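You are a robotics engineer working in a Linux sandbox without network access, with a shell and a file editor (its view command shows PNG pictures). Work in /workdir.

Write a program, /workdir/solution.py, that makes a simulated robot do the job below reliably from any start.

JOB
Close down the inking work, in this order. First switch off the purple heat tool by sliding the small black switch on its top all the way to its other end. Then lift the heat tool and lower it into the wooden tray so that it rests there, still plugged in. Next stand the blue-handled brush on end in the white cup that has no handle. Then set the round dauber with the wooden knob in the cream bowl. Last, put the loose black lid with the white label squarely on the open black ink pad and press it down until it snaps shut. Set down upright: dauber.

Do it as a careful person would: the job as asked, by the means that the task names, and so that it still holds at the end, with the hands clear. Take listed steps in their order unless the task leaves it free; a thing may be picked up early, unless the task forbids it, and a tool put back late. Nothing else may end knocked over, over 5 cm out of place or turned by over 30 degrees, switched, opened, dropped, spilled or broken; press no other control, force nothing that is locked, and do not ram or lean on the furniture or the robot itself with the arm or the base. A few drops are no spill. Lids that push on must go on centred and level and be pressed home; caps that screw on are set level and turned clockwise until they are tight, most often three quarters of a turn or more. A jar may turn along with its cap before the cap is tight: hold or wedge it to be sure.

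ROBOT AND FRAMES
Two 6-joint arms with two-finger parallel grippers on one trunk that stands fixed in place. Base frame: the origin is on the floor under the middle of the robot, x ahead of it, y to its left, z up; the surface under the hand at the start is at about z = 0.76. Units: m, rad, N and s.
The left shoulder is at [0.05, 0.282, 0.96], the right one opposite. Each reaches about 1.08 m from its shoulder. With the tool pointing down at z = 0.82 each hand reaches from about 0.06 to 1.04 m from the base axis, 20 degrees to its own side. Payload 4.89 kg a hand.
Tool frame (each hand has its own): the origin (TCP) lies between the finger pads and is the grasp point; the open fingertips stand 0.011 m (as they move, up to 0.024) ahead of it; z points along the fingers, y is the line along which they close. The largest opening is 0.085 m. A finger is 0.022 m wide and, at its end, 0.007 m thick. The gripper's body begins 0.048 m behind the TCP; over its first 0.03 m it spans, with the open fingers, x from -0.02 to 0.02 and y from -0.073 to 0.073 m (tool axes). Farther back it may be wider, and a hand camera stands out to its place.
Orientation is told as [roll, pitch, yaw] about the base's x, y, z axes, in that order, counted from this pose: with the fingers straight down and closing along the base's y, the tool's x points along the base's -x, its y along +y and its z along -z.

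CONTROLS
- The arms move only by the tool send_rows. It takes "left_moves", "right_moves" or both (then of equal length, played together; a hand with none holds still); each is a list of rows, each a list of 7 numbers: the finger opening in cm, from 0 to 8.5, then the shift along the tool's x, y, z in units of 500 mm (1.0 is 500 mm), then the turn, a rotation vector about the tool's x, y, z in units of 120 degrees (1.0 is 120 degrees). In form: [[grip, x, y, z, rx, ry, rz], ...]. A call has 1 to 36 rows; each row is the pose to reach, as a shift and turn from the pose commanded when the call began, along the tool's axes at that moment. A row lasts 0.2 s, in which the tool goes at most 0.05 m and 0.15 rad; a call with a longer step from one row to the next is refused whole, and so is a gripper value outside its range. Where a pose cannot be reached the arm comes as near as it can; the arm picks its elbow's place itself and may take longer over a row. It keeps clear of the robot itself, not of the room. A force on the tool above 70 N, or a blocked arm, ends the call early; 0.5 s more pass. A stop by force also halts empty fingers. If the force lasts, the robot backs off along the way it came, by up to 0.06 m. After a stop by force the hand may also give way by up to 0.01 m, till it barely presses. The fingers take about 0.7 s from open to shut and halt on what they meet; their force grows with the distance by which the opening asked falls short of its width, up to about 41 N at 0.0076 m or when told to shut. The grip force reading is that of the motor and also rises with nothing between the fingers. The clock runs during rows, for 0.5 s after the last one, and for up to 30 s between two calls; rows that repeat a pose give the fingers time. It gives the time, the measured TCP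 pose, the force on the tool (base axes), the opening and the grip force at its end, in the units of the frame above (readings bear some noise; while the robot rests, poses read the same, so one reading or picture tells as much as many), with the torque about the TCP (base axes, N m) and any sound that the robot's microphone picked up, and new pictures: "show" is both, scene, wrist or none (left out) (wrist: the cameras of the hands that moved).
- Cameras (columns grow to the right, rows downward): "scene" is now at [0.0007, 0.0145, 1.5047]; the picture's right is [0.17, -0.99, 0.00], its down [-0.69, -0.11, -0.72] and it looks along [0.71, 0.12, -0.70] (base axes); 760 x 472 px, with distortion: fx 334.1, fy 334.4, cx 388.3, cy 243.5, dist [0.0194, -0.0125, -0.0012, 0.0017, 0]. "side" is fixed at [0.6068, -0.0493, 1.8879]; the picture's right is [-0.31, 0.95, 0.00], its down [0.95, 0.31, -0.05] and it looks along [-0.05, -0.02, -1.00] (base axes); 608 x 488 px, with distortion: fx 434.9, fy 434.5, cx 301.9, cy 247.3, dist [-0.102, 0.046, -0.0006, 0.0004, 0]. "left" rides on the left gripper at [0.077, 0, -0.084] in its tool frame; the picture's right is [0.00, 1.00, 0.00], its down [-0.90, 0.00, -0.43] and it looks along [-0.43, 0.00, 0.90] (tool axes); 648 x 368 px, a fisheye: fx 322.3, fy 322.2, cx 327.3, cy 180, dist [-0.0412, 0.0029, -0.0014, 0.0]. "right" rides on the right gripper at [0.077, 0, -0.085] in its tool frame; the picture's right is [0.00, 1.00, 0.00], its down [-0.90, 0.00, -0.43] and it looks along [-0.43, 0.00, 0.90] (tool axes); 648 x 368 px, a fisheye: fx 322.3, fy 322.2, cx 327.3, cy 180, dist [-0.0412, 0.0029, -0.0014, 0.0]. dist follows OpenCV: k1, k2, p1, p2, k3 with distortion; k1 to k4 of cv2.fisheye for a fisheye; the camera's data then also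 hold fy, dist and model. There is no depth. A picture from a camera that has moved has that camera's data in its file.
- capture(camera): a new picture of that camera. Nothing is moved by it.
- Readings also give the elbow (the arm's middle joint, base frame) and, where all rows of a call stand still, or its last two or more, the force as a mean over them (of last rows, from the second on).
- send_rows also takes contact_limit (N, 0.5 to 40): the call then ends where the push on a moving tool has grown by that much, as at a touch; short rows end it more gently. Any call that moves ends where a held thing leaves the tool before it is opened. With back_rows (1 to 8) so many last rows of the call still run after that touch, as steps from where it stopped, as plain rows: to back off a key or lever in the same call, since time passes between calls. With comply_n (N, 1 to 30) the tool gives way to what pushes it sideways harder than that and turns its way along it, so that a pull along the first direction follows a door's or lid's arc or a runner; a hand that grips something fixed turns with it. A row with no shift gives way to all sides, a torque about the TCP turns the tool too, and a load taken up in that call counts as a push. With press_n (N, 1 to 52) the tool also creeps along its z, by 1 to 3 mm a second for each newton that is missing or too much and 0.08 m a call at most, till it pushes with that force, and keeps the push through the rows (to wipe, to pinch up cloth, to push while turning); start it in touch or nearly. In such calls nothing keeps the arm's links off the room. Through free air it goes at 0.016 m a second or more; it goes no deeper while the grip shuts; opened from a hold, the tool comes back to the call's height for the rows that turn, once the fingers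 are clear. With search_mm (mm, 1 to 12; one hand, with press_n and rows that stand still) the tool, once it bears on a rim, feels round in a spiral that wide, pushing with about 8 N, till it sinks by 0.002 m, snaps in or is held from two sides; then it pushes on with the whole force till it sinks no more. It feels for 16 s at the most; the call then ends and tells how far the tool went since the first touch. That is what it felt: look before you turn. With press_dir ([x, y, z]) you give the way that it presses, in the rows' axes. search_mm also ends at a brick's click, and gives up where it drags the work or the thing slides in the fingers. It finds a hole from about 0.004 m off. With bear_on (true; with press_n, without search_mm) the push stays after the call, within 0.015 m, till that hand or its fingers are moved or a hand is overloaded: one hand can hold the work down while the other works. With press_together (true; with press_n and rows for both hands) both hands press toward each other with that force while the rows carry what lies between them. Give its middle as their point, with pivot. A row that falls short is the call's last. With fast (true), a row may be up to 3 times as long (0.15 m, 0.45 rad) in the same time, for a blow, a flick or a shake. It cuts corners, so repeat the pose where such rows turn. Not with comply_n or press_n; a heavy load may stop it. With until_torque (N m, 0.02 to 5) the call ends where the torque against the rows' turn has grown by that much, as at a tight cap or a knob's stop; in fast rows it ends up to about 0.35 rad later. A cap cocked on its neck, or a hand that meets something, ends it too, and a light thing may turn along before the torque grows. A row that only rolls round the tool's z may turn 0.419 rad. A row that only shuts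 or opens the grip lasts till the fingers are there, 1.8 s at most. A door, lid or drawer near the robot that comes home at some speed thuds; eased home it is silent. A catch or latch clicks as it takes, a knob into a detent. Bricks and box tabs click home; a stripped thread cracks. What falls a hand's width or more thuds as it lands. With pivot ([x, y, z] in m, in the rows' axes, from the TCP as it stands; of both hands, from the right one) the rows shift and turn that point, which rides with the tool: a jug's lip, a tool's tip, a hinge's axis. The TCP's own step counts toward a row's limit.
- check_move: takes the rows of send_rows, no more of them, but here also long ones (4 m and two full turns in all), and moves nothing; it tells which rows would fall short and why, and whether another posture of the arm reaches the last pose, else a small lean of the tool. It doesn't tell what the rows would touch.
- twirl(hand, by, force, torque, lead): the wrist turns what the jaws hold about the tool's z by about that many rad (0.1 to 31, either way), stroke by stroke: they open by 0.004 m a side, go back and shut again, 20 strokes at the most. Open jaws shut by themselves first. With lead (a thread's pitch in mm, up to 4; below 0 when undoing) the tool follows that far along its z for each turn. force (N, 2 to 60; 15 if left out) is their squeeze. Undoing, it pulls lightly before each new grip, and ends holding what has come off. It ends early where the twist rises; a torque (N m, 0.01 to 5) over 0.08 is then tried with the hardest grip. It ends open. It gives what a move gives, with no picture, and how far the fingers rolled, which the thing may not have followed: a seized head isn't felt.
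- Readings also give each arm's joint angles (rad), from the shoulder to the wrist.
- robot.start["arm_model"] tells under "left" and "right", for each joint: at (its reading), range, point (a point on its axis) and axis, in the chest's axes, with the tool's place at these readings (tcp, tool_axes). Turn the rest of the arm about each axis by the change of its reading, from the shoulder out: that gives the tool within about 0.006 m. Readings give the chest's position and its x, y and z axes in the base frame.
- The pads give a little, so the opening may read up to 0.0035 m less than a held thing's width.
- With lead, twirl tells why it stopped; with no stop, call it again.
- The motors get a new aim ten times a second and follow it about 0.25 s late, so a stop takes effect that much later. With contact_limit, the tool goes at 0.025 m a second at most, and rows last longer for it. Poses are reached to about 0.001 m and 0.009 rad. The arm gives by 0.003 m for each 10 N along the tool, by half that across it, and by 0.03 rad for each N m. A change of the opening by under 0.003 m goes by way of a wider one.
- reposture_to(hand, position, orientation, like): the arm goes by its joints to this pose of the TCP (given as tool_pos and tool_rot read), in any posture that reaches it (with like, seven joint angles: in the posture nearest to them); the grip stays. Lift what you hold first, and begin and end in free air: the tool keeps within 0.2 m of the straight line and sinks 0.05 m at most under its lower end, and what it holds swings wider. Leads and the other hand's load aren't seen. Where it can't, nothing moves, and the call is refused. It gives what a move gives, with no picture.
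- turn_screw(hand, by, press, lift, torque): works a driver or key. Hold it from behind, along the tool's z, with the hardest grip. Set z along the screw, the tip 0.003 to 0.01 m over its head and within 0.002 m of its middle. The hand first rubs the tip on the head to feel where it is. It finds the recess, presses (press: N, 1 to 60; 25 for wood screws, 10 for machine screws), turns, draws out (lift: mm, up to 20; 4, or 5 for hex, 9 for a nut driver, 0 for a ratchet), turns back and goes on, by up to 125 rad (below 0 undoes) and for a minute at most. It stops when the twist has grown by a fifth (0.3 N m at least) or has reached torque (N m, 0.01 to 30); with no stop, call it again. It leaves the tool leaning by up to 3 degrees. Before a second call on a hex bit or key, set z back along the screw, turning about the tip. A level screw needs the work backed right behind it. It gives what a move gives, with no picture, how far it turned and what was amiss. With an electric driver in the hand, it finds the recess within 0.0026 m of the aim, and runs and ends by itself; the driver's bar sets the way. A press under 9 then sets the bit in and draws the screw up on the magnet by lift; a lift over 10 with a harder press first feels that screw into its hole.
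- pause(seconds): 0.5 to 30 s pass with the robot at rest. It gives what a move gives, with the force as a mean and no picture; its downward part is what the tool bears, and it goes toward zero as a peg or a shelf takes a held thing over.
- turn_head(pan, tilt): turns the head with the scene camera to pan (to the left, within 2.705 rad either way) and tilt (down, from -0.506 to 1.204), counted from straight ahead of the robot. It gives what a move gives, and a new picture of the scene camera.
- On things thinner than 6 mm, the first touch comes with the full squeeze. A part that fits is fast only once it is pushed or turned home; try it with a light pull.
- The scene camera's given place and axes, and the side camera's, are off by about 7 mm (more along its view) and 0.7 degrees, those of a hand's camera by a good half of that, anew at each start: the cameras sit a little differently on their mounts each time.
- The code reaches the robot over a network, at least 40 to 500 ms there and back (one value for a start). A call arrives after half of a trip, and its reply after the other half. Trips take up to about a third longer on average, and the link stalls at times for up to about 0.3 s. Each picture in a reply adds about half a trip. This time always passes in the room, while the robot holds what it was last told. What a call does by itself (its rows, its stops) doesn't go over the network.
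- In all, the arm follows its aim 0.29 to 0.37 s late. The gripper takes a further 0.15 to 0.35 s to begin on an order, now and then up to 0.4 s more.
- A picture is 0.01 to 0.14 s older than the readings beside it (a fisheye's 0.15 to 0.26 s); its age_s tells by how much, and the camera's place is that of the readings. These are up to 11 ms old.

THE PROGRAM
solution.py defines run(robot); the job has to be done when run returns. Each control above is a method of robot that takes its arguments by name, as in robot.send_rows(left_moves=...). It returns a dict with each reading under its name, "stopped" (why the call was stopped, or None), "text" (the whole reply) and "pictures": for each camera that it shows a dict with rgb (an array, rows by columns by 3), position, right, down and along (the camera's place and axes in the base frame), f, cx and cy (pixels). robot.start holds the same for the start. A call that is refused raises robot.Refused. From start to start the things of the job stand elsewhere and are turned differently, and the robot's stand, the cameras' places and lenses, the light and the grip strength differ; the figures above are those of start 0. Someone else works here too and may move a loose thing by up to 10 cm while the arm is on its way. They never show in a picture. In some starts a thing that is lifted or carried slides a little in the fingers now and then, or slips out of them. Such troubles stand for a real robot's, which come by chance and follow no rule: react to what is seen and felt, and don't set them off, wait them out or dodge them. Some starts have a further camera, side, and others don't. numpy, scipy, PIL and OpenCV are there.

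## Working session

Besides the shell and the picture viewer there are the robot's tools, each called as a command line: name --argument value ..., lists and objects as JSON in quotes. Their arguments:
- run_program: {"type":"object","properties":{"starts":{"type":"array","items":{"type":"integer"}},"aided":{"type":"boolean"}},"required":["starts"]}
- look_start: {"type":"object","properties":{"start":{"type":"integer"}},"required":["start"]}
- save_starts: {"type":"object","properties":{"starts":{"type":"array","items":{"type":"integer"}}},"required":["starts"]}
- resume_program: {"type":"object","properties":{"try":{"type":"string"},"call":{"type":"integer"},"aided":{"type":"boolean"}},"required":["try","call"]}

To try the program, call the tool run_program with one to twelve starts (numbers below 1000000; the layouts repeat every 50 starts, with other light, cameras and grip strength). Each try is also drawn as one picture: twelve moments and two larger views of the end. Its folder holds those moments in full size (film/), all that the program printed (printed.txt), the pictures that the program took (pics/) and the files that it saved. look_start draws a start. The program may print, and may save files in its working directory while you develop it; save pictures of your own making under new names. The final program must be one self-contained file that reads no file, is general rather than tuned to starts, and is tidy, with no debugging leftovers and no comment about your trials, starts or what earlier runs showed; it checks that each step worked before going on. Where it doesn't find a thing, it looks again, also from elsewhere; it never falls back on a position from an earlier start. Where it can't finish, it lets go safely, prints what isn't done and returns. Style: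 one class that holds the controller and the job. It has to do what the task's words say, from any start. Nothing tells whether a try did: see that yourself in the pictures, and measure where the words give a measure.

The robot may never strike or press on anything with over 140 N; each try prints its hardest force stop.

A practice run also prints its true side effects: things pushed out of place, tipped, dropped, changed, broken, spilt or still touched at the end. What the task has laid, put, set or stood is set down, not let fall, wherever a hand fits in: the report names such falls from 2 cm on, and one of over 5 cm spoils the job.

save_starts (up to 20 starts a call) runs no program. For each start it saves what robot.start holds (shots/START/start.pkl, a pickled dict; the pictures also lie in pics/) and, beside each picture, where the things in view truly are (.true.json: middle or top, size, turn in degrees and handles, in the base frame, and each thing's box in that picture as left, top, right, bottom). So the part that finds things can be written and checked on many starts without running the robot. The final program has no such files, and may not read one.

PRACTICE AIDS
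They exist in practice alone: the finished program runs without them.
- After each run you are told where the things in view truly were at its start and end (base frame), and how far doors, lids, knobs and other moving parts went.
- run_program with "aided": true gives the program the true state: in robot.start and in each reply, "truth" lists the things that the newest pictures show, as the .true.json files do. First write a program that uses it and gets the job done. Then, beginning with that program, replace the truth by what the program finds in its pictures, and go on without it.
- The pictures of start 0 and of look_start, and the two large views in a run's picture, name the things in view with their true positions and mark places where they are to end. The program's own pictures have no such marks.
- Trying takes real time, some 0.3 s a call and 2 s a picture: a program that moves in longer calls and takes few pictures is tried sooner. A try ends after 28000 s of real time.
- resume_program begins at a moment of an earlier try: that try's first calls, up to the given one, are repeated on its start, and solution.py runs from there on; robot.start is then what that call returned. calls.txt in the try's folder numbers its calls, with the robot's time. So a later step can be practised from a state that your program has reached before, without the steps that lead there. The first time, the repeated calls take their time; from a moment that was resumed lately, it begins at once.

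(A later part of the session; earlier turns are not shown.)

```bash
cd /workdir && sed -n 800,1146p main.py; cat dev.py mk.sh
```

```text
    def may_be_in(self, name, site, reach=0.08):
        """Whether a thing is near a site, or else lost from sight."""
        return site in self.at and (name not in self.at or apart(self.at[name], self.at[site]) < reach)

    # ----------------------------------------------------------- heat tool

    @staticmethod
    def tool_grips(along, height, flips=(0, np.pi)):
        return [(shifted(along) @ turned("XZY", (roll, flip, pitch)) @ DOWN @ shifted(z=-height),
                 (abs(roll) + abs(pitch)) / 30)
                for flip, roll, pitch in product(flips, (0, -0.3, 0.3), (0, -0.3, 0.3))]

    def switch_off(self):
        """Rest the shut fingertips on the switch and draw it to the rear."""
        hand, name = "right", "heat tool"
        grips = [(shifted(z=SWITCH_TOP + 0.012) @ grip, cost) for grip, cost in self.tool_grips(0, self.fingertip(0))]
        grip = self.approach(hand, name, grips, WIDE, 0)
        place, support = self.switch_on([self.look(hand)], self.at[name])
        grip = shifted(place if support > 0.6 else SWITCH_ON) @ grip
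        self.jaws(hand, 0)
        self.descend(hand, name, grip)
        if abs(self.touch_down(hand, raised(self.tool(hand), -0.012), 3, 0.008)) > 0.006:
            raise RuntimeError("the fingertips missed the switch")
        self.rise(hand, -0.0025)
        self.move(hand, shifted(*self.at[name][:3, 0] * 0.017) @ self.tool(hand), 0.002)
        self.rise(hand, 0.03)
        self.travel(hand, raised(self.at[name] @ grip, 0.05), WIDE)

    def is_switched_off(self):
        views = [self.look("right")]
        if "heat tool" not in self.at or not self.track("heat tool", views):
            return False
        place, support = self.switch_on(views, self.at["heat tool"])
        return support > 0.6 and place > SWITCH_OFF - 0.003

    def tool_route(self, cord, spot):
        """Poses of the heat tool on its way over a spot in the tray, and how far its cord bends there.

        It turns the way that takes the curl out of the cord.
        """
        start, end = self.at["heat tool"], self.at["tray"] @ spot
        onward = cord[25:40, 2].mean()
        away = onward + wrap(CORD_WAY - onward)
        yaw = away + wrap(yaw_of(end) - away)
        stops = np.linspace((*start[:2, 3], yaw_of(start)), (*end[:2, 3], yaw), 13)
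        route = [shifted(x, y, TABLE + 0.03 + CARRY_HEIGHT) @ turned("z", heading) for x, y, heading in stops]
        return route, abs(yaw - away)

    def lift_tool(self, spots):
        """Pick the heat tool up so that the wrist can follow the route to one of the spots, and follow it."""
        hand, name = "right", "heat tool"
        for needed in (name, "tray"):
            self.pose_of(hand, needed)
        views = self.survey(hand)
        self.confirm(hand, name, views, 0.4, update=False)
        views = [self.without(view, name, self.at[name]) for view in views]
        self.confirm(hand, "tray", views, 0.4, update=False)
        for paper in PAPERS:
            if paper not in self.homes and self.find(paper, self.bare(views), *CORD_ZONE):
                self.homes[paper] = self.at[paper]
        cord = self.trace_cord(views, self.at[name])
        routes = [self.tool_route(cord, spot) for spot in spots]

        def effort(grip, route, bend):
            return bend + sum(not self.reaches(hand, pose @ grip) for pose in route) * 5

        grips = [(grip, cost + min(effort(grip, *route) for route in routes) / 300)
                 for grip, cost in self.tool_grips(0.012, -0.003)]
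        grip = self.approach(hand, name, grips, 0.072, 0.05)
        self.pick(hand, name, grip, (0.044, 0.064))
        poses = [self.tool(hand)]
        for pose in min(routes, key=lambda route: effort(grip, *route))[0]:
            poses += self.path(hand, poses[-1], pose @ grip, 0.02)
        self.follow(hand, poses[1:])

    def stow_tool(self):
        hand = "right"
        spots = [turned("z", flip) @ shifted(-0.011, 0, TRAY_FLOOR + 0.03) for flip in (0, np.pi)]
        if not self.load:
            self.lift_tool(spots)
        spot = min(spots, key=lambda spot: norm((self.over("tray", spot) - self.tool(hand))[:3, :3]))
        self.bring("tray", spot, 0.07, 0.04)
        self.set_down("tray", spot, 5, 0.02, -0.007)
        self.rise(hand, 0.08)

    def is_in_tray(self):
        name = "heat tool"
        if name not in self.at or not self.may_be_in(name, "tray"):
            return False
        spot, yaw = placed(self.at["tray"], (0, 0, 0.03)), yaw_of(self.at["tray"])
        views = [self.look_at("right", spot, wrap(yaw + turn), 0.25) for turn in (np.pi / 2, 0)]
        self.confirm("right", name, views)
        self.confirm("right", "tray", [self.without(view, name, self.at[name]) for view in views])
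        askew = abs(turn_between(self.at["tray"], self.at[name], np.pi))
        return apart(self.at["tray"], self.at[name]) < 0.035 and askew < 0.3

    # --------------------------------------------------------------- brush

    @staticmethod
    def brush_grips():
        """Leaning grips with the camera over the end that will go down, the bristles if it can be."""
        return [(turned("z", flip) @ shifted(along) @ turned("y", 0.44) @ DOWN,
                 abs(along - 0.025) / 5 + 0.003 * flip)
                for flip, along in product((0, np.pi), (0.025, 0.045, 0.06))]

    def stand_brush(self):
        hand = "left"
        if not self.load:
            self.pick(hand, "brush", self.approach(hand, "brush", self.brush_grips(), 0.028, 0.01), (0.004, 0.021))
            self.rise(hand, 0.06, 0.02)
        cup = self.pose_of(hand, "cup")
        end = np.sign(self.load.pose[0, 0])
        spots, options = [], []
        for yaw in np.radians(range(-180, 180, 15)):
            spot = shifted(z=CUP_FLOOR) @ turned("ZY", (yaw, 0.3 - np.pi / 2)) @ shifted(BRUSH_END) @ turned("z", np.pi * (end > 0))
            handle = placed(cup @ turned("z", yaw), (0.07, 0, 0))[:2]
            others = [norm(handle - self.at[name][:2, 3]) for name in ("dauber", "bowl", "lid") if name in self.at]
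            spots.append(spot)
            options.append((self.over("cup", spot), -min([0.16, *others]) / 5))
        spot = spots[self.choose(hand, options, 0.03, "cup")]
        yaw = yaw_of(self.over("cup", spot) @ DOWN)
        self.confirm(hand, "cup", [self.look_at(hand, placed(cup, (0, 0, 0.04)), yaw, 0.24)])
        self.travel(hand, self.over("cup", spot, 0.1))
        if self.move(hand, self.over("cup", spot, 0.035), 0.004, contact_limit=2):
            raise RuntimeError("the brush met the cup's rim")
        self.set_down("cup", spot, 1.5, 0.02)
        self.move(hand, self.tool(hand) @ shifted(z=-0.07), 0.02)

    def is_in_cup(self):
        if not self.may_be_in("brush", "cup", 0.12):
            return False
        spot, yaw = placed(self.at["cup"], (0, 0, 0.1)), self.posture("left", self.tool("left"))[0][[0, 3]].sum()
        views = [self.look_at("left", spot, yaw + turn, 0.24) for turn in (0, 1.5)]
        self.confirm("left", "cup", views)
        views = [self.without(view, "cup", self.at["cup"]) for view in views]
        starts = [self.at["cup"] @ turned("z", yaw) @ shifted(-0.02, 0, CUP_FLOOR) @ turned("y", 0.55 - np.pi / 2)
                  @ shifted(BRUSH_END) @ turned("z", flip)
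                  for yaw, flip in product(np.radians(range(0, 360, 15)), (0, np.pi))]
        pose, support = self.best_fit("brush", views, starts, FREE)
        if support > 0.55:
            self.at["brush"] = pose
        return support > 0.55

    # -------------------------------------------------------------- dauber

    @staticmethod
    def dauber_grips(pose):
        """Round the disc if it stands, else slantwise round the knob: shallow if a rim props it up."""
        if stands(pose):
            return [(shifted(z=0.01) @ turned("ZY", (yaw, pitch)) @ DOWN @ shifted(z=-0.021), -pitch / 30)
                    for yaw, pitch in product(np.radians(range(-90, 91, 30)), (0, -0.25))]
        below, back = np.arctan2(-pose[2, 1], -pose[2, 0]), 0.021 if pose[2, 2] > 0.3 else 0.012
        return [(shifted(z=0.053) @ turned("ZYZ", (below, -slant, flip)) @ DOWN @ shifted(z=-back), abs(slant - 1.1) / 50)
                for slant, flip in product((0.8, 0.95, 1.1, 1.25), (0, np.pi))]

    def set_dauber(self):
        hand, name = "left", "dauber"
        spots = [shifted(z=BOWL_FLOOR) @ turned("z", yaw) for yaw in np.radians(range(-180, 180, 15))]
        if not self.load:
            bowl, pose = self.pose_of(hand, "bowl"), self.pose_of(hand, name)
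            if not stands(pose):
                # A hand that holds the knob slantwise has no view of the bowl.
                self.confirm(hand, "bowl", [self.look_at(hand, bowl[:3, 3], 0, 0.24)])
            grips = [(grip, cost) for grip, cost in self.dauber_grips(pose)
                     if any(self.allows(hand, bowl @ spot @ grip) for spot in spots)]
            grip = self.approach(hand, name, grips, 0.055 if stands(pose) else 0.042, 0.025)
            self.pick(hand, name, grip, (0.018, 0.038))
            self.rise(hand, 0.03, 0.015)
        self.pose_of(hand, "bowl")
        spot = spots[self.choose(hand, [(self.over("bowl", spot), 0) for spot in spots], 0.043)]
        if stands(self.load.origin):
            self.bring("bowl", spot, 0.065)
            self.set_down("bowl", spot, 2, 0.01)
        else:
            self.travel(hand, self.over("bowl", spot, 0.05))
            self.touch_down(hand, self.over("bowl", spot), 2, 0.008)
            self.release(self.at["bowl"] @ spot, 0.01)
        self.move(hand, self.tool(hand) @ shifted(z=-0.07), 0.015)

    def is_in_bowl(self):
        if not self.may_be_in("dauber", "bowl"):
            return False
        views = [self.look_at("left", placed(self.at["bowl"], (0, 0, 0.02)), 0, 0.2)]
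        self.confirm("left", "bowl", views)
        starts = [self.at["bowl"] @ shifted(x, y, BOWL_FLOOR) for x, y in product((0, -0.01, 0.01), repeat=2)]
        pose, support = self.best_fit("dauber", views, starts)
        if support > 0.53:
            self.at["dauber"] = pose
        return support > 0.53

    # ----------------------------------------------------------------- lid

    def lid_grips(self):
        """Grips across the lid with the fingertips level with its rim."""
        return [(shifted(along) @ turned("ZY", (flip, pitch)) @ DOWN @ shifted(z=-self.fingertip(0.069)),
                 abs(along) / 3 + abs(pitch) / 30)
                for flip, along, pitch in product((0, np.pi), (0, -0.02, 0.02), (0, -0.3, 0.3))]

    def has_snapped(self):
        return "snap" in self.heard

    def press_lid(self, hand, goal, force):
        self.settle(hand, raised(goal, 0.01))
        if self.touch_down(hand, goal, 4, pace=0.001) < -0.004:
            raise RuntimeError("the lid did not meet the pad")
        self.follow(hand, [self.tool(hand)] * 8, press_n=force)
        self.rise(hand, force * 0.0004)

    def close_pad(self):
        """Lower the lid onto the pad and press; if it does not snap, press its middle with the fingertips."""
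        hand = "left"
        if self.has_snapped():
            return
        if not self.load:
            if not self.may_be_in("lid", "pad", 0.12):
                self.confirm(hand, "pad", [self.look_at(hand, self.pose_of(hand, "pad")[:3, 3], 0, 0.2)])
            self.pick(hand, "lid", self.approach(hand, "lid", self.lid_grips(), 0.081, 0.069), (0.063, 0.073))
            self.rise(hand, 0.04, 0.015)
        self.pose_of(hand, "pad")
        spots = [shifted(z=LID_SHUT) @ turned("z", flip) for flip in (0, np.pi)]
        spot = spots[self.choose(hand, [(self.over("pad", spot), 0) for spot in spots], WIDE, "pad")]
        self.bring("pad", spot, 0.055, -0.03)
        self.lower(hand, self.over("pad", spot, 0.018))
        self.look(hand)
        self.press_lid(hand, self.over("pad", spot), 18)
        self.release(self.at["pad"] @ spot, 0.013)
        self.rise(hand, 0.05)
        if not self.has_snapped():
            self.jaws(hand, 0)
            top = placed(self.at["lid"], (0, 0, THINGS["lid"].level))
            goal = shifted(*top - placed(self.tool(hand), (0, 0, self.fingertip(0)))) @ self.tool(hand)
            self.move(hand, raised(goal, 0.02))
            self.press_lid(hand, goal, 30)
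            self.travel(hand, raised(goal, 0.06), WIDE)
        if not self.has_snapped():
            self.seek(hand, "lid")
            raise RuntimeError("the lid does not snap shut")

    def is_shut(self):
        if not self.has_snapped():
            return False
        self.pose_of("left", "lid")
        self.confirm("left", "lid", [self.look("left")])
        return self.may_be_in("lid", "pad", 0.008)

    # --------------------------------------------------------------- paper

    def bare(self, views):
        """Views in which what may lie on the papers, or pass for them, is masked."""
        for name in self.at.keys() & {"heat tool", "tray", "lid"}:
            views = [self.without(view, name, self.at[name]) for view in views]
        return views

    def stray_papers(self):
        return [name for name, home in self.homes.items()
                if apart(self.at[name], home) > 0.04 or abs(turn_between(self.at[name], home, np.pi)) > np.radians(25)]

    def paper_holds(self, name):
        """Tool poses with both fingertips on a paper, each with its opening and the table that they cover."""
        edge = THINGS[name].cloud[:, :2].max(axis=0)
        for opening, x, y, yaw in product((0.07, 0.045, 0.02), (0, -0.025, 0.025), (0, -0.017, 0.017),
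                                          np.radians(range(-180, 180, 30))):
            grip = shifted(x, y) @ turned("z", yaw) @ DOWN @ shifted(z=-self.fingertip(opening))
            across = opening / 2 + np.linspace(-0.004, 0.012, 5)
            prints = placed(grip, list(product(np.linspace(-0.015, 0.015, 7), [*across, *-across], [0])))
            if (abs(prints[:, :2]) < edge + 0.006).all():
                yield grip, opening, prints

    def slide_papers_back(self):
        """Set the fingertips on a paper that the cord has dragged and draw it home, clear of the cord."""
        hand = "right"
        for name in self.stray_papers():
            views = self.bare([self.look_at(hand, self.at[name][:3, 3], 0, 0.24)])
            if not self.track(name, views):
                raise RuntimeError(f"the {name} was not seen at its place")
            start, home = self.at[name], self.homes[name]
            way = np.append((home - start)[:2, 3], turn_between(start, home, np.pi))
            route = [shifted(*start[:2, 3] + (x, y), TABLE) @ turned("z", yaw_of(start) + yaw)
                     for x, y, yaw in np.linspace(0, way, 12)]
            darkness, options = self.dark_lines(views, start[:2, 3], 0.25), []
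            holds = [hold for hold in self.paper_holds(name) if self.reaches(hand, route[-1] @ hold[0])]
            for grip, opening, prints in holds:
                hindered = np.mean([darkness(placed(pose, prints)).max() for pose in route])
                options.append((route[0] @ grip, (darkness(placed(start, prints)).max() + hindered) / 10 - opening / 10))
            grip, opening, _ = holds[self.choose(hand, options, 0.05)]
            self.travel(hand, raised(route[0] @ grip, 0.02), opening)
            if abs(self.touch_down(hand, route[0] @ grip, 2)) > 0.004:
                raise RuntimeError(f"the fingertips missed the {name}")
            self.move(hand, route[-1] @ inv(route[0]) @ self.tool(hand), 0.004, press_n=4)
            self.rise(hand, 0.03)

    def are_papers_home(self):
        views = self.bare(self.survey("right"))
        for name, home in self.homes.items():
            self.at[name] = home
            if not (self.track(name, views, 0.5) or self.find(name, views, *CORD_ZONE)):
                closer = self.bare([self.look_at("right", home[:3, 3], yaw, 0.3) for yaw in (-1.3, 0, 1.3)])
                if not (self.track(name, closer, 0.4) or self.find(name, closer, *CORD_ZONE)):
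                    raise RuntimeError(f"the {name} is not to be seen")
        return not self.stray_papers()

    # ------------------------------------------------------------- the job

    def safely(self, action, *arguments):
        """What an action gives, or False if it runs into trouble."""
        try:
            result = action(*arguments)
        except (RuntimeError, self.robot.Refused) as trouble:
            print(f"Trouble: {trouble}.")
            return False
        return result is None or result

    def attempt(self, act, is_done):
        """Do a step until it is seen to be done; tell whether it is."""
        self.heard = ""
        for _ in range(12):
            self.safely(act)
            if not self.load and self.safely(is_done):
                return True
        if self.load:
            self.safely(self.put_back)
        return False

    def run(self):
        steps = [("right", "switch off the heat tool", self.switch_off, self.is_switched_off),
                 ("right", "lay the heat tool in the tray", self.stow_tool, self.is_in_tray),
                 ("left", "stand the brush in the cup", self.stand_brush, self.is_in_cup),
                 ("left", "set the dauber in the bowl", self.set_dauber, self.is_in_bowl),
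                 ("left", "shut the ink pad with its lid", self.close_pad, self.is_shut),
                 ("right", "slide back the paper that the cord dragged", self.slide_papers_back, self.are_papers_home)]
        self.safely(self.prepare) or self.safely(self.prepare)
        while steps:
            hand, _, act, is_done = steps[0]
            done = self.attempt(act, is_done)
            if done:
                steps.pop(0)
            if not (done and steps and steps[0][0] == hand):
                self.safely(self.park, hand)
            if not done:
                break
        for _, wording, _, _ in steps:
            print(f"Not done: {wording}.")


def run(robot):
    InkingJob(robot).run()


# ---------------------------------------------------------------- dev wrapper
import pickle, time, traceback, builtins
_N={'heat tool':'heat tool','tray':'tray for finished cards','brush':'wash brush','cup':'rinsing cup','dauber':'ink dauber','bowl':'dye bowl','pad':'black ink pad','lid':'ink pad lid','card':'kraft backing card','tag':'white tag'}
_LOG=open('log.txt','w')
def print(*a): builtins.print(*a,file=_LOG,flush=True)
np.set_printoptions(precision=1,suppress=True,linewidth=200)
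class Spy:
    def __init__(s,robot):
        s.r=robot; s.start=robot.start; s.Refused=robot.Refused; s.truth={}; s.first={}; s.calls=0; s.job=None; s.t=0; s.other=None; s.take(s.start)
    def take(s,o):
        s.t=o.get('t',s.t)
        for th in o.get('truth') or []:
            n=th['name']
            if n=='ink pad lid':
                if s.other is None and th['centre'][2]>0.772 and th['centre'][0]>0.88: s.other=th['centre']
                if s.other is not None and norm(np.subtract(s.other,th['centre']))<0.01: continue
            old=s.truth.get(n); s.first.setdefault(n,th); s.truth[n]=th
            held=s.job and s.job.load and _N[s.job.load.name]==n
            if old and 'cord' not in n and 'switch' not in n and not held and not getattr(s,'was',None)==n and norm(np.subtract(old['centre'],th['centre']))>0.004:
                print('   MOVED',n,old['centre'],old.get('yaw'),'->',th['centre'],th.get('yaw'),th.get('tilt'))
            if held: s.was=n
            elif getattr(s,'was',None)==n: s.was=None
        for l in o['text'].split('\n'):
            if 'heard' in l: print('  ',l)
        if o.get('stopped') and 'as much as was asked' not in o['stopped']: print('   STOP',o['stopped'][:160])
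        return o
    def __getattr__(s,k):
        def f(**kw):
            s.calls+=1; return s.take(getattr(s.r,k)(**kw))
        return f
class Dev(InkingJob):
    n=0
    def err(s,name,p):
        t=s.robot.truth.get(_N.get(name))
        if not t: return ''
        c=placed(p,{'dauber':(0,0,0.035),'lid':(0,0,0.0065),'cup':(0,0,0.04),'bowl':(0,0,0.0215),'tray':(0,0,0.0125),'pad':(0,0,0.0085),'heat tool':(0,0,-0.002)}.get(name,(0,0,0)))
        per=THINGS[name].period; dy=(yaw_of(p)-np.radians(t['yaw'])+per/2)%per-per/2 if per else 0
        return f"err {(c-t['centre'])*1000} {np.degrees(dy):.1f} tilt {t['tilt']}"
    def view_of(s,hand,picture,tool,opening):
        import inspect
        tag='-'.join([f.function for f in inspect.stack()[1:8] if f.function not in('look','f','g','run','attempt','<listcomp>','<module>')][:2][::-1])
        P=dict(picture); P.update(tool=(tool[:3,3],tool[:3,:3]),truth=dict(s.robot.truth),hand=hand,tag=tag,width=opening,mount=s.mount[hand],at=dict(s.at),load=s.load and dict(vars(s.load)))
        pickle.dump(P,open(f'{s.n:02d}_{tag}.pkl','wb')); s.tag=f'{s.n:02d} c{s.robot.calls} {tag}'; s.n+=1
        return super().view_of(hand,picture,tool,opening)
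    def fit(s,*a,**k):
        s.last=super().fit(*a,**k); s.sup=s.last[1]; return s.last
    def best_fit(s,name,*a,**k):
        r=super().best_fit(name,*a,**k); s.sup=r[1]
        if not getattr(s,'finding',0): print('  ',s.tag,'best',name,round(r[1],2),s.err(name,r[0]))
        return r
    def switch_on(s,*a):
        r=super().switch_on(*a)
        if not getattr(s,'finding',0): print('   switch at',round(r[0]*1000,1),s.robot.truth.get('heat tool switch',{}).get('now'))
        return r
    def sightings(s,*a,**k):
        s.finding=1; r=super().sightings(*a,**k); s.finding=0; return r
    def find(s,name,*a,**k):
        s.finding=1; r=super().find(name,*a,**k); s.finding=0
        print('  ',s.tag,'find',name,r,round(getattr(s,'quality',0),2),s.err(name,s.at[name]) if r else ''); return r
    def track(s,name,*a,**k):
        r=super().track(name,*a,**k); print('  ',s.tag,'track',name,r,round(s.last[1],2),s.err(name,s.last[0])); return r
    def measure_load(s,view):
        s.finding=1; super().measure_load(view); s.finding=0
    def look(s,hand):
        v=super().look(hand); L=s.load
        if L and L.hand==hand:
            T=s.tool(hand); print('  ',s.tag,'load',L.name,round(s.sup,2) if L.name=='lid' else '',s.err(L.name,T@L.pose),'w',round(s.width(hand)*1000,1))
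        return v
    def touch_down(s,*a,**k):
        r=super().touch_down(*a,**k); print('   touch',round(r*1000,1),bool(s.now['stopped'])); return r
    dropped=()
    def follow(s,hand,poses,**k):
        D=globals().get('DROP',{})
        if s.load and s.load.name in D and s.load.name not in s.dropped and not k and apart(poses[0],poses[-1])>0.06 and (s.load.name!='brush' or apart(poses[-1],s.at['cup'])<0.2):
            rng=np.random.default_rng(int(np.abs(s.robot.start['right_tool_pos']).sum()*1e4)+len(s.load.name)+globals().get('SEED',0))
            s.dropped+=(s.load.name,); lo,hi,tilt=D[s.load.name]; fr=rng.uniform(lo,hi); n=max(int(len(poses)*fr),1)
            super().follow(hand,poses[:n])
            if tilt: s.move(hand,s.tool(hand)@shifted(z=0.02)@turned('y',tilt*rng.choice([-1,1]))@shifted(z=-0.02))
            print('   DROP',s.load.name,round(fr,2),s.tool(hand)[:3,3]*1000)
            L=s.load; s.load=None; s.jaws(hand,min(s.width(hand)+0.02,WIDE)); s.at[L.name]=shifted(*s.tool(hand)[:2,3],TABLE)@THINGS[L.name].stances[0]; s.jaws(hand,0)
            raise RuntimeError('injected drop')
        r=super().follow(hand,poses,**k)
        if 'press_n' in k and hand=='right': print('   press',r,s.now[hand+'_wrist_force'],(s.tool(hand)-poses[-1])[:3,3]*1000,s.opening[hand])
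        return r
    def press_lid(s,hand,goal,force):
        if s.load and globals().get('WEAK'): force=WEAK
        return super().press_lid(hand,goal,force)
    def trace_cord(s,*a,**k):
        r=super().trace_cord(*a,**k); np.save('cord.npy',r); print('   cord',np.degrees(r[::10,2]).round()); return r
    def attempt(s,*a):
        f=[x for x in a if callable(x)][0]; print('STEP',f.__name__,'call',s.robot.calls,'t',s.robot.t)
        if f.__name__==globals().get('STOP_AT'):
            s.look_at('right',(0.62,-0.3,TABLE),0,0.42); s.look_at('right',(0.62,-0.3,TABLE),-1.6,0.42); raise SystemExit
        if f.__name__ in globals().get('SKIP',()): return True
        r=super().attempt(*a); print('RESULT',f.__name__,r); return r
def run(robot):
    spy=Spy(robot); j=spy.job=Dev(spy); t=time.process_time()
    try: j.run()
    except SystemExit: pass
    except Exception: print(traceback.format_exc()); builtins.print('CRASH')
    for n,th in spy.truth.items():
        a=spy.first[n]; d=norm(np.subtract(a['centre'],th['centre'])); y=abs((th.get('yaw',0)-a.get('yaw',0)+90)%180-90)
        if (d>0.004 or y>5) and 'cord' not in n: print('END',n,f'moved {d*1000:.0f} turned {y:.0f}',th['centre'],th.get('tilt'),th.get('now',''))
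    print('cpu',round(time.process_time()-t),'t',spy.t,'pics',j.n)
#!/bin/bash
# build a dev solution.py; extra python lines as arguments
cd /workdir; sed 's/^        quality, pose = self.sightings(name, views, \*area).*/&; self.quality = quality/' main.py > solution.py; cat dev.py >> solution.py; for l in "$@"; do echo "$l" >> solution.py; done
python3 -c "import ast;ast.parse(open('/workdir/solution.py').read())"
```

```bash
cd /workdir && ./mk.sh && cat lg.sh && ls runs | tail -8 && df -h /workdir | tail -1
```

```text
#!/bin/bash
# short digest of run folders
for d in "$@"; do echo "== $d"; grep -E "Trouble|DROP|MOVED|STOP|False|END (kraft|white|pink|square|scrap|black|rins|dye|tray)|Not done|Error|cpu" $d/log.txt | grep -v "touch .* False" | cut -c1-190 | head -${N:-30}; done
029_start120
029_start125
030_start150
030_start153
030_start154
030_start159
030_start162
030_start179
/dev/vda        252G  7.3G   74G   9% /
```

run_program --starts '[200,201,202,203,204,205,206,207,208,209,210,211]' --aided true

```text
start 200: the program ran to its end; ended at 382 s after 213 calls; force stops 0; side effects: none; picture: runs/031_start200/film.png
truly, at the start (base frame, m): heat tool switch middle [0.791, -0.259, 0.82], slid to 0.012 (shut 0.0, open 0.012); heat tool middle [0.79, -0.258, 0.788], turned -27.0 degrees; tray for finished cards middle [0.563, -0.105, 0.772], turned -90.0 degrees; wash brush middle [0.419, 0.015, 0.765], turned 71.0 degrees; rinsing cup middle [0.606, 0.071, 0.8], turned -78.0 degrees; ink dauber middle [0.81, 0.241, 0.814], turned -90.0 degrees; dye bowl middle [0.48, 0.185, 0.782], turned -96.0 degrees; black ink pad middle [0.81, 0.241, 0.771], turned -74.0 degrees; square acrylic block middle [0.702, 0.228, 0.77],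 turned -77.0 degrees; long lettering stamp middle [0.702, 0.228, 0.764], turned 103.0 degrees; ink pad lid middle [0.72, 0.01, 0.766], turned -90.0 degrees
truly, at the end (base frame, m): heat tool switch middle [0.563, -0.111, 0.826], slid to 0.0 (shut 0.0, open 0.012); heat tool middle [0.563, -0.097, 0.794], turned -89.0 degrees; tray for finished cards middle [0.563, -0.105, 0.772], turned -90.0 degrees; wash brush middle [0.59, 0.053, 0.838], turned -130.0 degrees; rinsing cup middle [0.606, 0.071, 0.8], turned -78.0 degrees; ink dauber middle [0.481, 0.186, 0.802], turned -90.0 degrees; dye bowl middle [0.48, 0.185, 0.782], turned -96.0 degrees; black ink pad middle [0.81, 0.241, 0.771], turned -74.0 degrees; heat tool cord middle [0.538, -0.393, 0.766]
truly, parts that move: heat tool switch slides from 0 (shut) to 12 (open) mm: 12 at the start, -0 to 12 on the way, 0 at the end

start 201: the program ran to its end; ended at 352 s after 210 calls; force stops 0; side effects: none; picture: runs/031_start201/film.png
truly, at the start (base frame, m): heat tool switch middle [0.796, -0.243, 0.82], slid to 0.012 (shut 0.0, open 0.012); heat tool middle [0.796, -0.244, 0.788], turned 83.0 degrees; tray for finished cards middle [0.57, -0.202, 0.773], turned -164.0 degrees; wash brush middle [0.578, -0.028, 0.765], turned 2.0 degrees; rinsing cup middle [0.572, 0.098, 0.8], turned -2.0 degrees; ink dauber middle [0.81, 0.191, 0.814], turned -90.0 degrees; dye bowl middle [0.413, 0.179, 0.782], turned -86.0 degrees; black ink pad middle [0.81, 0.191, 0.771], turned -74.0 degrees; heat tool cord middle [0.689, -0.37, 0.766]; white tag middle [0.69, -0.26, 0.76], turned -96.0 degrees; kraft backing card middle [0.685, -0.4, 0.76], turned -86.0 degrees; heat tool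 plug middle [0.845, -0.473, 0.835], turned 180.0 degrees; ink pad lid middle [0.72, -0.04, 0.766], turned -90.0 degrees; square acrylic block middle [0.702, 0.178, 0.77], turned -77.0 degrees; long lettering stamp middle [0.702, 0.178, 0.764], turned 103.0 degrees
truly, at the end (base frame, m): heat tool switch middle [0.572, -0.2, 0.826], slid to 0.0 (shut 0.0, open 0.012); heat tool middle [0.559, -0.204, 0.794], turned 17.0 degrees; tray for finished cards middle [0.566, -0.203, 0.773], turned -163.0 degrees; wash brush middle [0.6, 0.107, 0.848], turned 16.0 degrees; rinsing cup middle [0.572, 0.098, 0.8], turned -2.0 degrees; ink dauber middle [0.412, 0.179, 0.802], turned -90.0 degrees; dye bowl middle [0.413, 0.179, 0.782], turned -86.0 degrees; black ink pad middle [0.81, 0.19, 0.771], turned -74.0 degrees; heat tool cord middle [0.59, -0.42, 0.767]; kraft backing card middle [0.657, -0.402, 0.76], turned -67.0 degrees
truly, parts that move: heat tool switch slides from 0 (shut) to 12 (open) mm: 12 at the start, -0 to 12 on the way, 0 at the end

start 202: the program ran to its end; ended at 435 s after 225 calls; force stops 0; side effects: none; picture: runs/031_start202/film.png
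truly, at the start (base frame, m): heat tool switch middle [0.805, -0.321, 0.82], slid to 0.012 (shut 0.0, open 0.012); heat tool middle [0.804, -0.322, 0.788], turned 11.0 degrees; tray for finished cards middle [0.545, -0.072, 0.772], turned -61.0 degrees; wash brush middle [0.649, 0.126, 0.765], turned 172.0 degrees; rinsing cup middle [0.411, 0.199, 0.8], turned -81.0 degrees; ink dauber middle [0.81, 0.241, 0.814], turned -90.0 degrees; dye bowl middle [0.603, 0.537, 0.782], turned -87.0 degrees; black ink pad middle [0.81, 0.241, 0.771], turned -74.0 degrees; square acrylic block middle [0.702, 0.228, 0.77], turned -77.0 degrees; long lettering stamp middle [0.702, 0.228, 0.764], turned 103.0 degrees; ink pad lid middle [0.72, 0.01, 0.766], turned -90.0 degrees; white tag middle [0.69, -0.21, 0.76], turned -96.0 degrees; kraft backing card middle [0.685, -0.35, 0.76], turned -86.0 degrees; heat tool cord middle [0.695, -0.389, 0.768]; pink ledger card middle [0.766, 0.433, 0.763], turned -82.0 degrees; heat tool plug middle [0.845, -0.423, 0.835], turned 180.0 degrees
truly, at the end (base frame, m): heat tool switch middle [0.549, -0.077, 0.826], slid to 0.0 (shut 0.0, open 0.012); heat tool middle [0.542, -0.066, 0.794], turned -59.0 degrees; tray for finished cards middle [0.545, -0.072, 0.772], turned -61.0 degrees; wash brush middle [0.433, 0.208, 0.837], turned -158.0 degrees; rinsing cup middle [0.411, 0.199, 0.8], turned -81.0 degrees; ink dauber middle [0.604, 0.536, 0.802], turned -47.0 degrees; dye bowl middle [0.603, 0.537, 0.782], turned -87.0 degrees; black ink pad middle [0.81, 0.241, 0.771], turned -74.0 degrees; heat tool cord middle [0.552, -0.39, 0.767]
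truly, parts that move: heat tool switch slides from 0 (shut) to 12 (open) mm: 12 at the start, -0 to 12 on the way, 0 at the end

start 203: the program ran to its end; ended at 392 s after 216 calls; force stops 0; side effects: none; picture: runs/031_start203/film.png
truly, at the start (base frame, m): heat tool switch middle [0.89, -0.286, 0.82], slid to 0.012 (shut 0.0, open 0.012); heat tool middle [0.89, -0.285, 0.788], turned -64.0 degrees; tray for finished cards middle [0.621, -0.082, 0.772], turned -112.0 degrees; wash brush middle [0.489, 0.015, 0.765], turned 94.0 degrees; rinsing cup middle [0.797, 0.063, 0.8], turned -97.0 degrees; ink dauber middle [0.86, 0.191, 0.814], turned -90.0 degrees; dye bowl middle [0.63, 0.465, 0.782], turned -172.0 degrees; black ink pad middle [0.86, 0.191, 0.771], turned -74.0 degrees; square acrylic block middle [0.752, 0.178, 0.77], turned -77.0 degrees; long lettering stamp middle [0.752, 0.178, 0.764], turned 103.0 degrees; pink ledger card middle [0.816, 0.383, 0.763], turned -82.0 degrees; scrap paper sheet middle [0.856, 0.422, 0.763]; heat tool cord middle [0.692, -0.44, 0.765]; white tag middle [0.74, -0.26, 0.76], turned -96.0 degrees; kraft backing card middle [0.735, -0.4, 0.76], turned -86.0 degrees
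truly, at the end (base frame, m): heat tool switch middle [0.621, -0.085, 0.828], slid to 0.0 (shut 0.0, open 0.012); heat tool middle [0.626, -0.073, 0.795], turned -112.0 degrees; tray for finished cards middle [0.621, -0.082, 0.772], turned -112.0 degrees; wash brush middle [0.825, 0.055, 0.849], turned -18.0 degrees; rinsing cup middle [0.797, 0.063, 0.8], turned -97.0 degrees; ink dauber middle [0.63, 0.466, 0.802], turned -90.0 degrees; dye bowl middle [0.63, 0.465, 0.782], turned -172.0 degrees; black ink pad middle [0.86, 0.19, 0.771], turned -74.0 degrees; heat tool cord middle [0.532, -0.436, 0.753]
truly, parts that move: heat tool switch slides from 0 (shut) to 12 (open) mm: 12 at the start, -0 to 12 on the way, 0 at the end

start 204: the program ran to its end; ended at 423 s after 210 calls; force stops 0; side effects: none; picture: runs/031_start204/film.png
truly, at the start (base frame, m): heat tool switch middle [0.844, -0.248, 0.82], slid to 0.012 (shut 0.0, open 0.012); heat tool middle [0.844, -0.248, 0.788], turned -53.0 degrees; tray for finished cards middle [0.641, -0.104, 0.772], turned 83.0 degrees; wash brush middle [0.504, 0.117, 0.765], turned -25.0 degrees; rinsing cup middle [0.488, -0.02, 0.8], turned 157.0 degrees; ink dauber middle [0.86, 0.241, 0.814], turned -90.0 degrees; dye bowl middle [0.561, 0.453, 0.782], turned -161.0 degrees; black ink pad middle [0.86, 0.241, 0.771], turned -74.0 degrees; square acrylic block middle [0.752, 0.228, 0.77], turned -77.0 degrees; long lettering stamp middle [0.752, 0.228, 0.764], turned 103.0 degrees; white tag middle [0.74, -0.21, 0.76], turned -96.0 degrees; heat tool cord middle [0.684, -0.395, 0.765]; kraft backing card middle [0.735, -0.35, 0.76], turned -86.0 degrees
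truly, at the end (base frame, m): heat tool switch middle [0.641, -0.105, 0.828], slid to 0.0 (shut 0.0, open 0.012); heat tool middle [0.643, -0.093, 0.796], turned -97.0 degrees; tray for finished cards middle [0.641, -0.103, 0.772], turned 83.0 degrees; wash brush middle [0.513, -0.035, 0.849], turned -31.0 degrees; rinsing cup middle [0.488, -0.02, 0.8], turned 157.0 degrees; ink dauber middle [0.563, 0.453, 0.802], turned -45.0 degrees; dye bowl middle [0.561, 0.453, 0.782], turned -161.0 degrees; black ink pad middle [0.861, 0.239, 0.771], turned -73.0 degrees; heat tool cord middle [0.574, -0.393, 0.765]
truly, parts that move: heat tool switch slides from 0 (shut) to 12 (open) mm: 12 at the start, -0 to 12 on the way, 0 at the end

start 205: the program ran to its end; ended at 433 s after 226 calls; force stops 0; side effects: none; picture: runs/031_start205/film.png
truly, at the start (base frame, m): heat tool switch middle [0.762, -0.228, 0.82], slid to 0.012 (shut 0.0, open 0.012); heat tool middle [0.761, -0.228, 0.788], turned 42.0 degrees; tray for finished cards middle [0.503, -0.098, 0.772], turned -135.0 degrees; wash brush middle [0.35, 0.308, 0.765], turned -90.0 degrees; rinsing cup middle [0.517, 0.23, 0.8], turned -174.0 degrees; ink dauber middle [0.759, 0.241, 0.814], turned -90.0 degrees; dye bowl middle [0.432, 0.417, 0.782], turned -83.0 degrees; black ink pad middle [0.759, 0.241, 0.771], turned -74.0 degrees; white tag middle [0.64, -0.21, 0.76], turned -96.0 degrees; ink pad lid middle [0.67, 0.01, 0.766], turned -90.0 degrees; square acrylic block middle [0.652, 0.229, 0.77], turned -77.0 degrees; long lettering stamp middle [0.652, 0.229, 0.764], turned 103.0 degrees; heat tool cord middle [0.665, -0.336, 0.765]; kraft backing card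 middle [0.635, -0.35, 0.76], turned -86.0 degrees
truly, at the end (base frame, m): heat tool switch middle [0.506, -0.103, 0.828], slid to 0.0 (shut 0.0, open 0.012); heat tool middle [0.512, -0.092, 0.796], turned -136.0 degrees; tray for finished cards middle [0.503, -0.098, 0.772], turned -135.0 degrees; wash brush middle [0.546, 0.233, 0.848], turned 8.0 degrees; rinsing cup middle [0.517, 0.23, 0.8], turned -174.0 degrees; ink dauber middle [0.431, 0.417, 0.802], turned -90.0 degrees; dye bowl middle [0.432, 0.417, 0.782], turned -83.0 degrees; black ink pad middle [0.76, 0.24, 0.771], turned -74.0 degrees; heat tool cord middle [0.492, -0.302, 0.778]; kraft backing card middle [0.598, -0.341, 0.76], turned -73.0 degrees
truly, parts that move: heat tool switch slides from 0 (shut) to 12 (open) mm: 12 at the start, -0 to 12 on the way, 0 at the end

start 206: the program ran to its end; ended at 440 s after 272 calls; force stops 0; side effects: none; picture: runs/031_start206/film.png
truly, at the start (base frame, m): heat tool switch middle [0.8, -0.312, 0.82], slid to 0.012 (shut 0.0, open 0.012); heat tool middle [0.799, -0.312, 0.788], turned 38.0 degrees; tray for finished cards middle [0.516, -0.163, 0.772], turned -172.0 degrees; wash brush middle [0.526, 0.012, 0.765], turned 140.0 degrees; rinsing cup middle [0.581, 0.255, 0.8], turned -119.0 degrees; ink dauber middle [0.81, 0.191, 0.814], turned -90.0 degrees; dye bowl middle [0.448, 0.398, 0.782], turned -21.0 degrees; black ink pad middle [0.81, 0.191, 0.771], turned -74.0 degrees; pink ledger card middle [0.766, 0.383, 0.763], turned -82.0 degrees; square acrylic block middle [0.702, 0.178, 0.77], turned -77.0 degrees; long lettering stamp middle [0.702, 0.178, 0.764], turned 103.0 degrees; scrap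 paper sheet middle [0.806, 0.422, 0.763]; white tag middle [0.69, -0.26, 0.76], turned -96.0 degrees; craft mat middle [0.899, 0.416, 0.761], turned -90.0 degrees; small monogram stamp middle [0.878, 0.151, 0.764], turned -106.0 degrees; postcard lettering stamp middle [0.921, 0.203, 0.764], turned -165.0 degrees
truly, at the end (base frame, m): heat tool switch middle [0.518, -0.164, 0.828], slid to 0.0 (shut 0.0, open 0.012); heat tool middle [0.506, -0.165, 0.796], turned 7.0 degrees; tray for finished cards middle [0.515, -0.163, 0.772], turned -172.0 degrees; wash brush middle [0.604, 0.254, 0.838], turned 177.0 degrees; rinsing cup middle [0.581, 0.255, 0.8], turned -119.0 degrees; ink dauber middle [0.448, 0.395, 0.802], turned -90.0 degrees; dye bowl middle [0.448, 0.398, 0.782], turned -21.0 degrees; black ink pad middle [0.811, 0.191, 0.771], turned -73.0 degrees; heat tool cord middle [0.575, -0.41, 0.766]
truly, parts that move: heat tool switch slides from 0 (shut) to 12 (open) mm: 12 at the start, -0 to 12 on the way, 0 at the end

start 207: the program ran to its end; ended at 358 s after 209 calls; force stops 0; side effects: none; picture: runs/031_start207/film.png
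truly, at the start (base frame, m): heat tool switch middle [0.919, -0.316, 0.82], slid to 0.012 (shut 0.0, open 0.012); heat tool middle [0.919, -0.317, 0.788], turned 88.0 degrees; tray for finished cards middle [0.553, -0.181, 0.772], turned -138.0 degrees; wash brush middle [0.487, 0.093, 0.765], turned 86.0 degrees; rinsing cup middle [0.648, -0.011, 0.8], turned 4.0 degrees; ink dauber middle [0.86, 0.191, 0.814], turned -90.0 degrees; dye bowl middle [0.487, 0.337, 0.782], turned 88.0 degrees; black ink pad middle [0.86, 0.191, 0.771], turned -74.0 degrees; square acrylic block middle [0.752, 0.178, 0.77], turned -77.0 degrees; long lettering stamp middle [0.752, 0.178, 0.764], turned 103.0 degrees
truly, at the end (base frame, m): heat tool switch middle [0.547, -0.184, 0.826], slid to 0.0 (shut 0.0, open 0.012); heat tool middle [0.557, -0.175, 0.794], turned -139.0 degrees; tray for finished cards middle [0.553, -0.181, 0.772], turned -138.0 degrees; wash brush middle [0.633, -0.036, 0.849], turned -123.0 degrees; rinsing cup middle [0.648, -0.011, 0.8], turned 4.0 degrees; ink dauber middle [0.486, 0.337, 0.802], turned -90.0 degrees; dye bowl middle [0.487, 0.337, 0.782], turned 88.0 degrees; black ink pad middle [0.86, 0.189, 0.771], turned -73.0 degrees; heat tool cord middle [0.616, -0.535, 0.722]
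truly, parts that move: heat tool switch slides from 0 (shut) to 12 (open) mm: 12 at the start, -0 to 12 on the way, 0 at the end

start 208: the program ran to its end; ended at 368 s after 207 calls; force stops 0; side effects: none; picture: runs/031_start208/film.png
truly, at the start (base frame, m): heat tool switch middle [0.86, -0.351, 0.82], slid to 0.012 (shut 0.0, open 0.012); heat tool middle [0.861, -0.351, 0.788], turned -167.0 degrees; tray for finished cards middle [0.583, -0.233, 0.772], turned -10.0 degrees; wash brush middle [0.517, 0.046, 0.765], turned -56.0 degrees; rinsing cup middle [0.66, -0.068, 0.8], turned -89.0 degrees; ink dauber middle [0.86, 0.141, 0.814], turned -90.0 degrees; dye bowl middle [0.543, 0.284, 0.782], turned -142.0 degrees; black ink pad middle [0.86, 0.141, 0.771], turned -74.0 degrees; square acrylic block middle [0.752, 0.128, 0.77], turned -77.0 degrees; long lettering stamp middle [0.752, 0.128, 0.764], turned 103.0 degrees; white tag middle [0.74, -0.31, 0.76], turned -96.0 degrees; pink ledger card middle [0.816, 0.333, 0.763], turned -82.0 degrees; heat tool cord middle [0.612, -0.485, 0.765]; kraft backing card middle [0.735, -0.45, 0.76], turned -86.0 degrees; scrap paper sheet middle [0.856, 0.372, 0.763]; ink pad lid middle [0.77, -0.09, 0.766], turned -90.0 degrees
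truly, at the end (base frame, m): heat tool switch middle [0.581, -0.233, 0.828], slid to 0.0 (shut 0.0, open 0.012); heat tool middle [0.594, -0.236, 0.796], turned 170.0 degrees; tray for finished cards middle [0.584, -0.233, 0.772], turned -10.0 degrees; wash brush middle [0.64, -0.089, 0.848], turned -134.0 degrees; rinsing cup middle [0.66, -0.068, 0.8], turned -89.0 degrees; ink dauber middle [0.544, 0.284, 0.802], turned -90.0 degrees; dye bowl middle [0.543, 0.284, 0.782], turned -141.0 degrees; black ink pad middle [0.861, 0.141, 0.771], turned -73.0 degrees; heat tool cord middle [0.53, -0.449, 0.759]
truly, parts that move: heat tool switch slides from 0 (shut) to 12 (open) mm: 12 at the start, -0 to 12 on the way, 0 at the end

start 209: the program ran to its end; ended at 397 s after 211 calls; force stops 0; side effects: none; picture: runs/031_start209/film.png
truly, at the start (base frame, m): heat tool switch middle [0.815, -0.288, 0.82], slid to 0.012 (shut 0.0, open 0.012); heat tool middle [0.815, -0.287, 0.788], turned -104.0 degrees; tray for finished cards middle [0.568, -0.228, 0.772], turned 128.0 degrees; wash brush middle [0.556, 0.129, 0.765], turned 172.0 degrees; rinsing cup middle [0.481, 0.03, 0.8], turned 109.0 degrees; ink dauber middle [0.86, 0.141, 0.814], turned -90.0 degrees; dye bowl middle [0.504, 0.335, 0.782], turned 123.0 degrees; black ink pad middle [0.86, 0.141, 0.771], turned -74.0 degrees; white tag middle [0.74, -0.31, 0.76], turned -96.0 degrees; heat tool cord middle [0.642, -0.498, 0.765]; kraft backing card middle [0.735, -0.45, 0.76], turned -86.0 degrees; ink pad lid middle [0.77, -0.09, 0.766], turned -90.0 degrees; square acrylic block middle [0.752, 0.128, 0.77], turned -77.0 degrees; long lettering stamp middle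 [0.752, 0.128, 0.764], turned 103.0 degrees
truly, at the end (base frame, m): heat tool switch middle [0.567, -0.227, 0.829], slid to 0.0 (shut 0.0, open 0.012); heat tool middle [0.559, -0.217, 0.797], turned -52.0 degrees; tray for finished cards middle [0.567, -0.227, 0.772], turned 128.0 degrees; wash brush middle [0.502, 0.019, 0.838], turned 150.0 degrees; rinsing cup middle [0.481, 0.03, 0.8], turned 109.0 degrees; ink dauber middle [0.502, 0.335, 0.802], turned -90.0 degrees; dye bowl middle [0.504, 0.335, 0.782], turned 123.0 degrees; black ink pad middle [0.86, 0.14, 0.771], turned -73.0 degrees; heat tool cord middle [0.623, -0.482, 0.766]
truly, parts that move: heat tool switch slides from 0 (shut) to 12 (open) mm: 12 at the start, -0 to 12 on the way, 0 at the end

start 210: the program ran to its end; ended at 629 s after 335 calls; force stops 0; side effects: none; picture: runs/031_start210/film.png
truly, at the start (base frame, m): heat tool switch middle [0.873, -0.411, 0.82], slid to 0.012 (shut 0.0, open 0.012); heat tool middle [0.872, -0.411, 0.788], turned 29.0 degrees; tray for finished cards middle [0.63, -0.185, 0.772], turned 85.0 degrees; wash brush middle [0.587, 0.1, 0.765], turned 111.0 degrees; rinsing cup middle [0.463, -0.101, 0.8], turned 63.0 degrees; ink dauber middle [0.86, 0.141, 0.814], turned -90.0 degrees; dye bowl middle [0.528, 0.298, 0.782], turned 85.0 degrees; black ink pad middle [0.86, 0.141, 0.771], turned -74.0 degrees; square acrylic block middle [0.752, 0.128, 0.77], turned -77.0 degrees; long lettering stamp middle [0.752, 0.128, 0.764], turned 103.0 degrees; pink ledger card middle [0.816, 0.333, 0.763], turned -82.0 degrees; scrap paper sheet middle [0.856, 0.372, 0.763]; small monogram stamp middle [0.928,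 0.101, 0.764], turned -106.0 degrees; white tag middle [0.74, -0.31, 0.76], turned -96.0 degrees; kraft backing card middle [0.735, -0.45, 0.76], turned -86.0 degrees; craft mat middle [0.949, 0.366, 0.761], turned -90.0 degrees
truly, at the end (base frame, m): heat tool switch middle [0.629, -0.189, 0.827], slid to 0.0 (shut 0.0, open 0.012); heat tool middle [0.63, -0.176, 0.795], turned -94.0 degrees; tray for finished cards middle [0.63, -0.185, 0.772], turned 85.0 degrees; wash brush middle [0.482, -0.116, 0.838], turned -38.0 degrees; rinsing cup middle [0.463, -0.101, 0.8], turned 63.0 degrees; ink dauber middle [0.529, 0.299, 0.802], turned -90.0 degrees; dye bowl middle [0.528, 0.298, 0.782], turned 85.0 degrees; black ink pad middle [0.861, 0.14, 0.771], turned -74.0 degrees; heat tool cord middle [0.62, -0.47, 0.768]
truly, parts that move: heat tool switch slides from 0 (shut) to 12 (open) mm: 12 at the start, -0 to 12 on the way, 0 at the end

start 211: the program ran to its end; ended at 427 s after 242 calls; force stops 0; side effects: none; picture: runs/031_start211/film.png
truly, at the start (base frame, m): heat tool switch middle [0.825, -0.349, 0.82], slid to 0.012 (shut 0.0, open 0.012); heat tool middle [0.824, -0.35, 0.788], turned 12.0 degrees; tray for finished cards middle [0.454, -0.179, 0.772], turned 98.0 degrees; wash brush middle [0.414, 0.108, 0.765], turned -114.0 degrees; rinsing cup middle [0.551, 0.03, 0.8], turned -8.0 degrees; ink dauber middle [0.81, 0.191, 0.814], turned -90.0 degrees; dye bowl middle [0.444, 0.36, 0.782], turned -146.0 degrees; black ink pad middle [0.81, 0.191, 0.771], turned -74.0 degrees; white tag middle [0.69, -0.26, 0.76], turned -96.0 degrees; square acrylic block middle [0.702, 0.178, 0.77], turned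 -77.0 degrees; long lettering stamp middle [0.702, 0.178, 0.764], turned 103.0 degrees; ink pad lid middle [0.72, -0.04, 0.766], turned -90.0 degrees; kraft backing card middle [0.685, -0.4, 0.76], turned -86.0 degrees
truly, at the end (base frame, m): heat tool switch middle [0.458, -0.182, 0.827], slid to -0.0 (shut 0.0, open 0.012); heat tool middle [0.453, -0.17, 0.795], turned -81.0 degrees; tray for finished cards middle [0.454, -0.179, 0.772], turned 98.0 degrees; wash brush middle [0.552, 0.006, 0.838], turned -91.0 degrees; rinsing cup middle [0.551, 0.03, 0.8], turned -8.0 degrees; ink dauber middle [0.443, 0.361, 0.802], turned -90.0 degrees; dye bowl middle [0.444, 0.36, 0.782], turned -146.0 degrees; black ink pad middle [0.81, 0.19, 0.771], turned -73.0 degrees; heat tool cord middle [0.535, -0.408, 0.783]
truly, parts that move: heat tool switch slides from 0 (shut) to 12 (open) mm: 12 at the start, -0 to 12 on the way, -0 at the end
```

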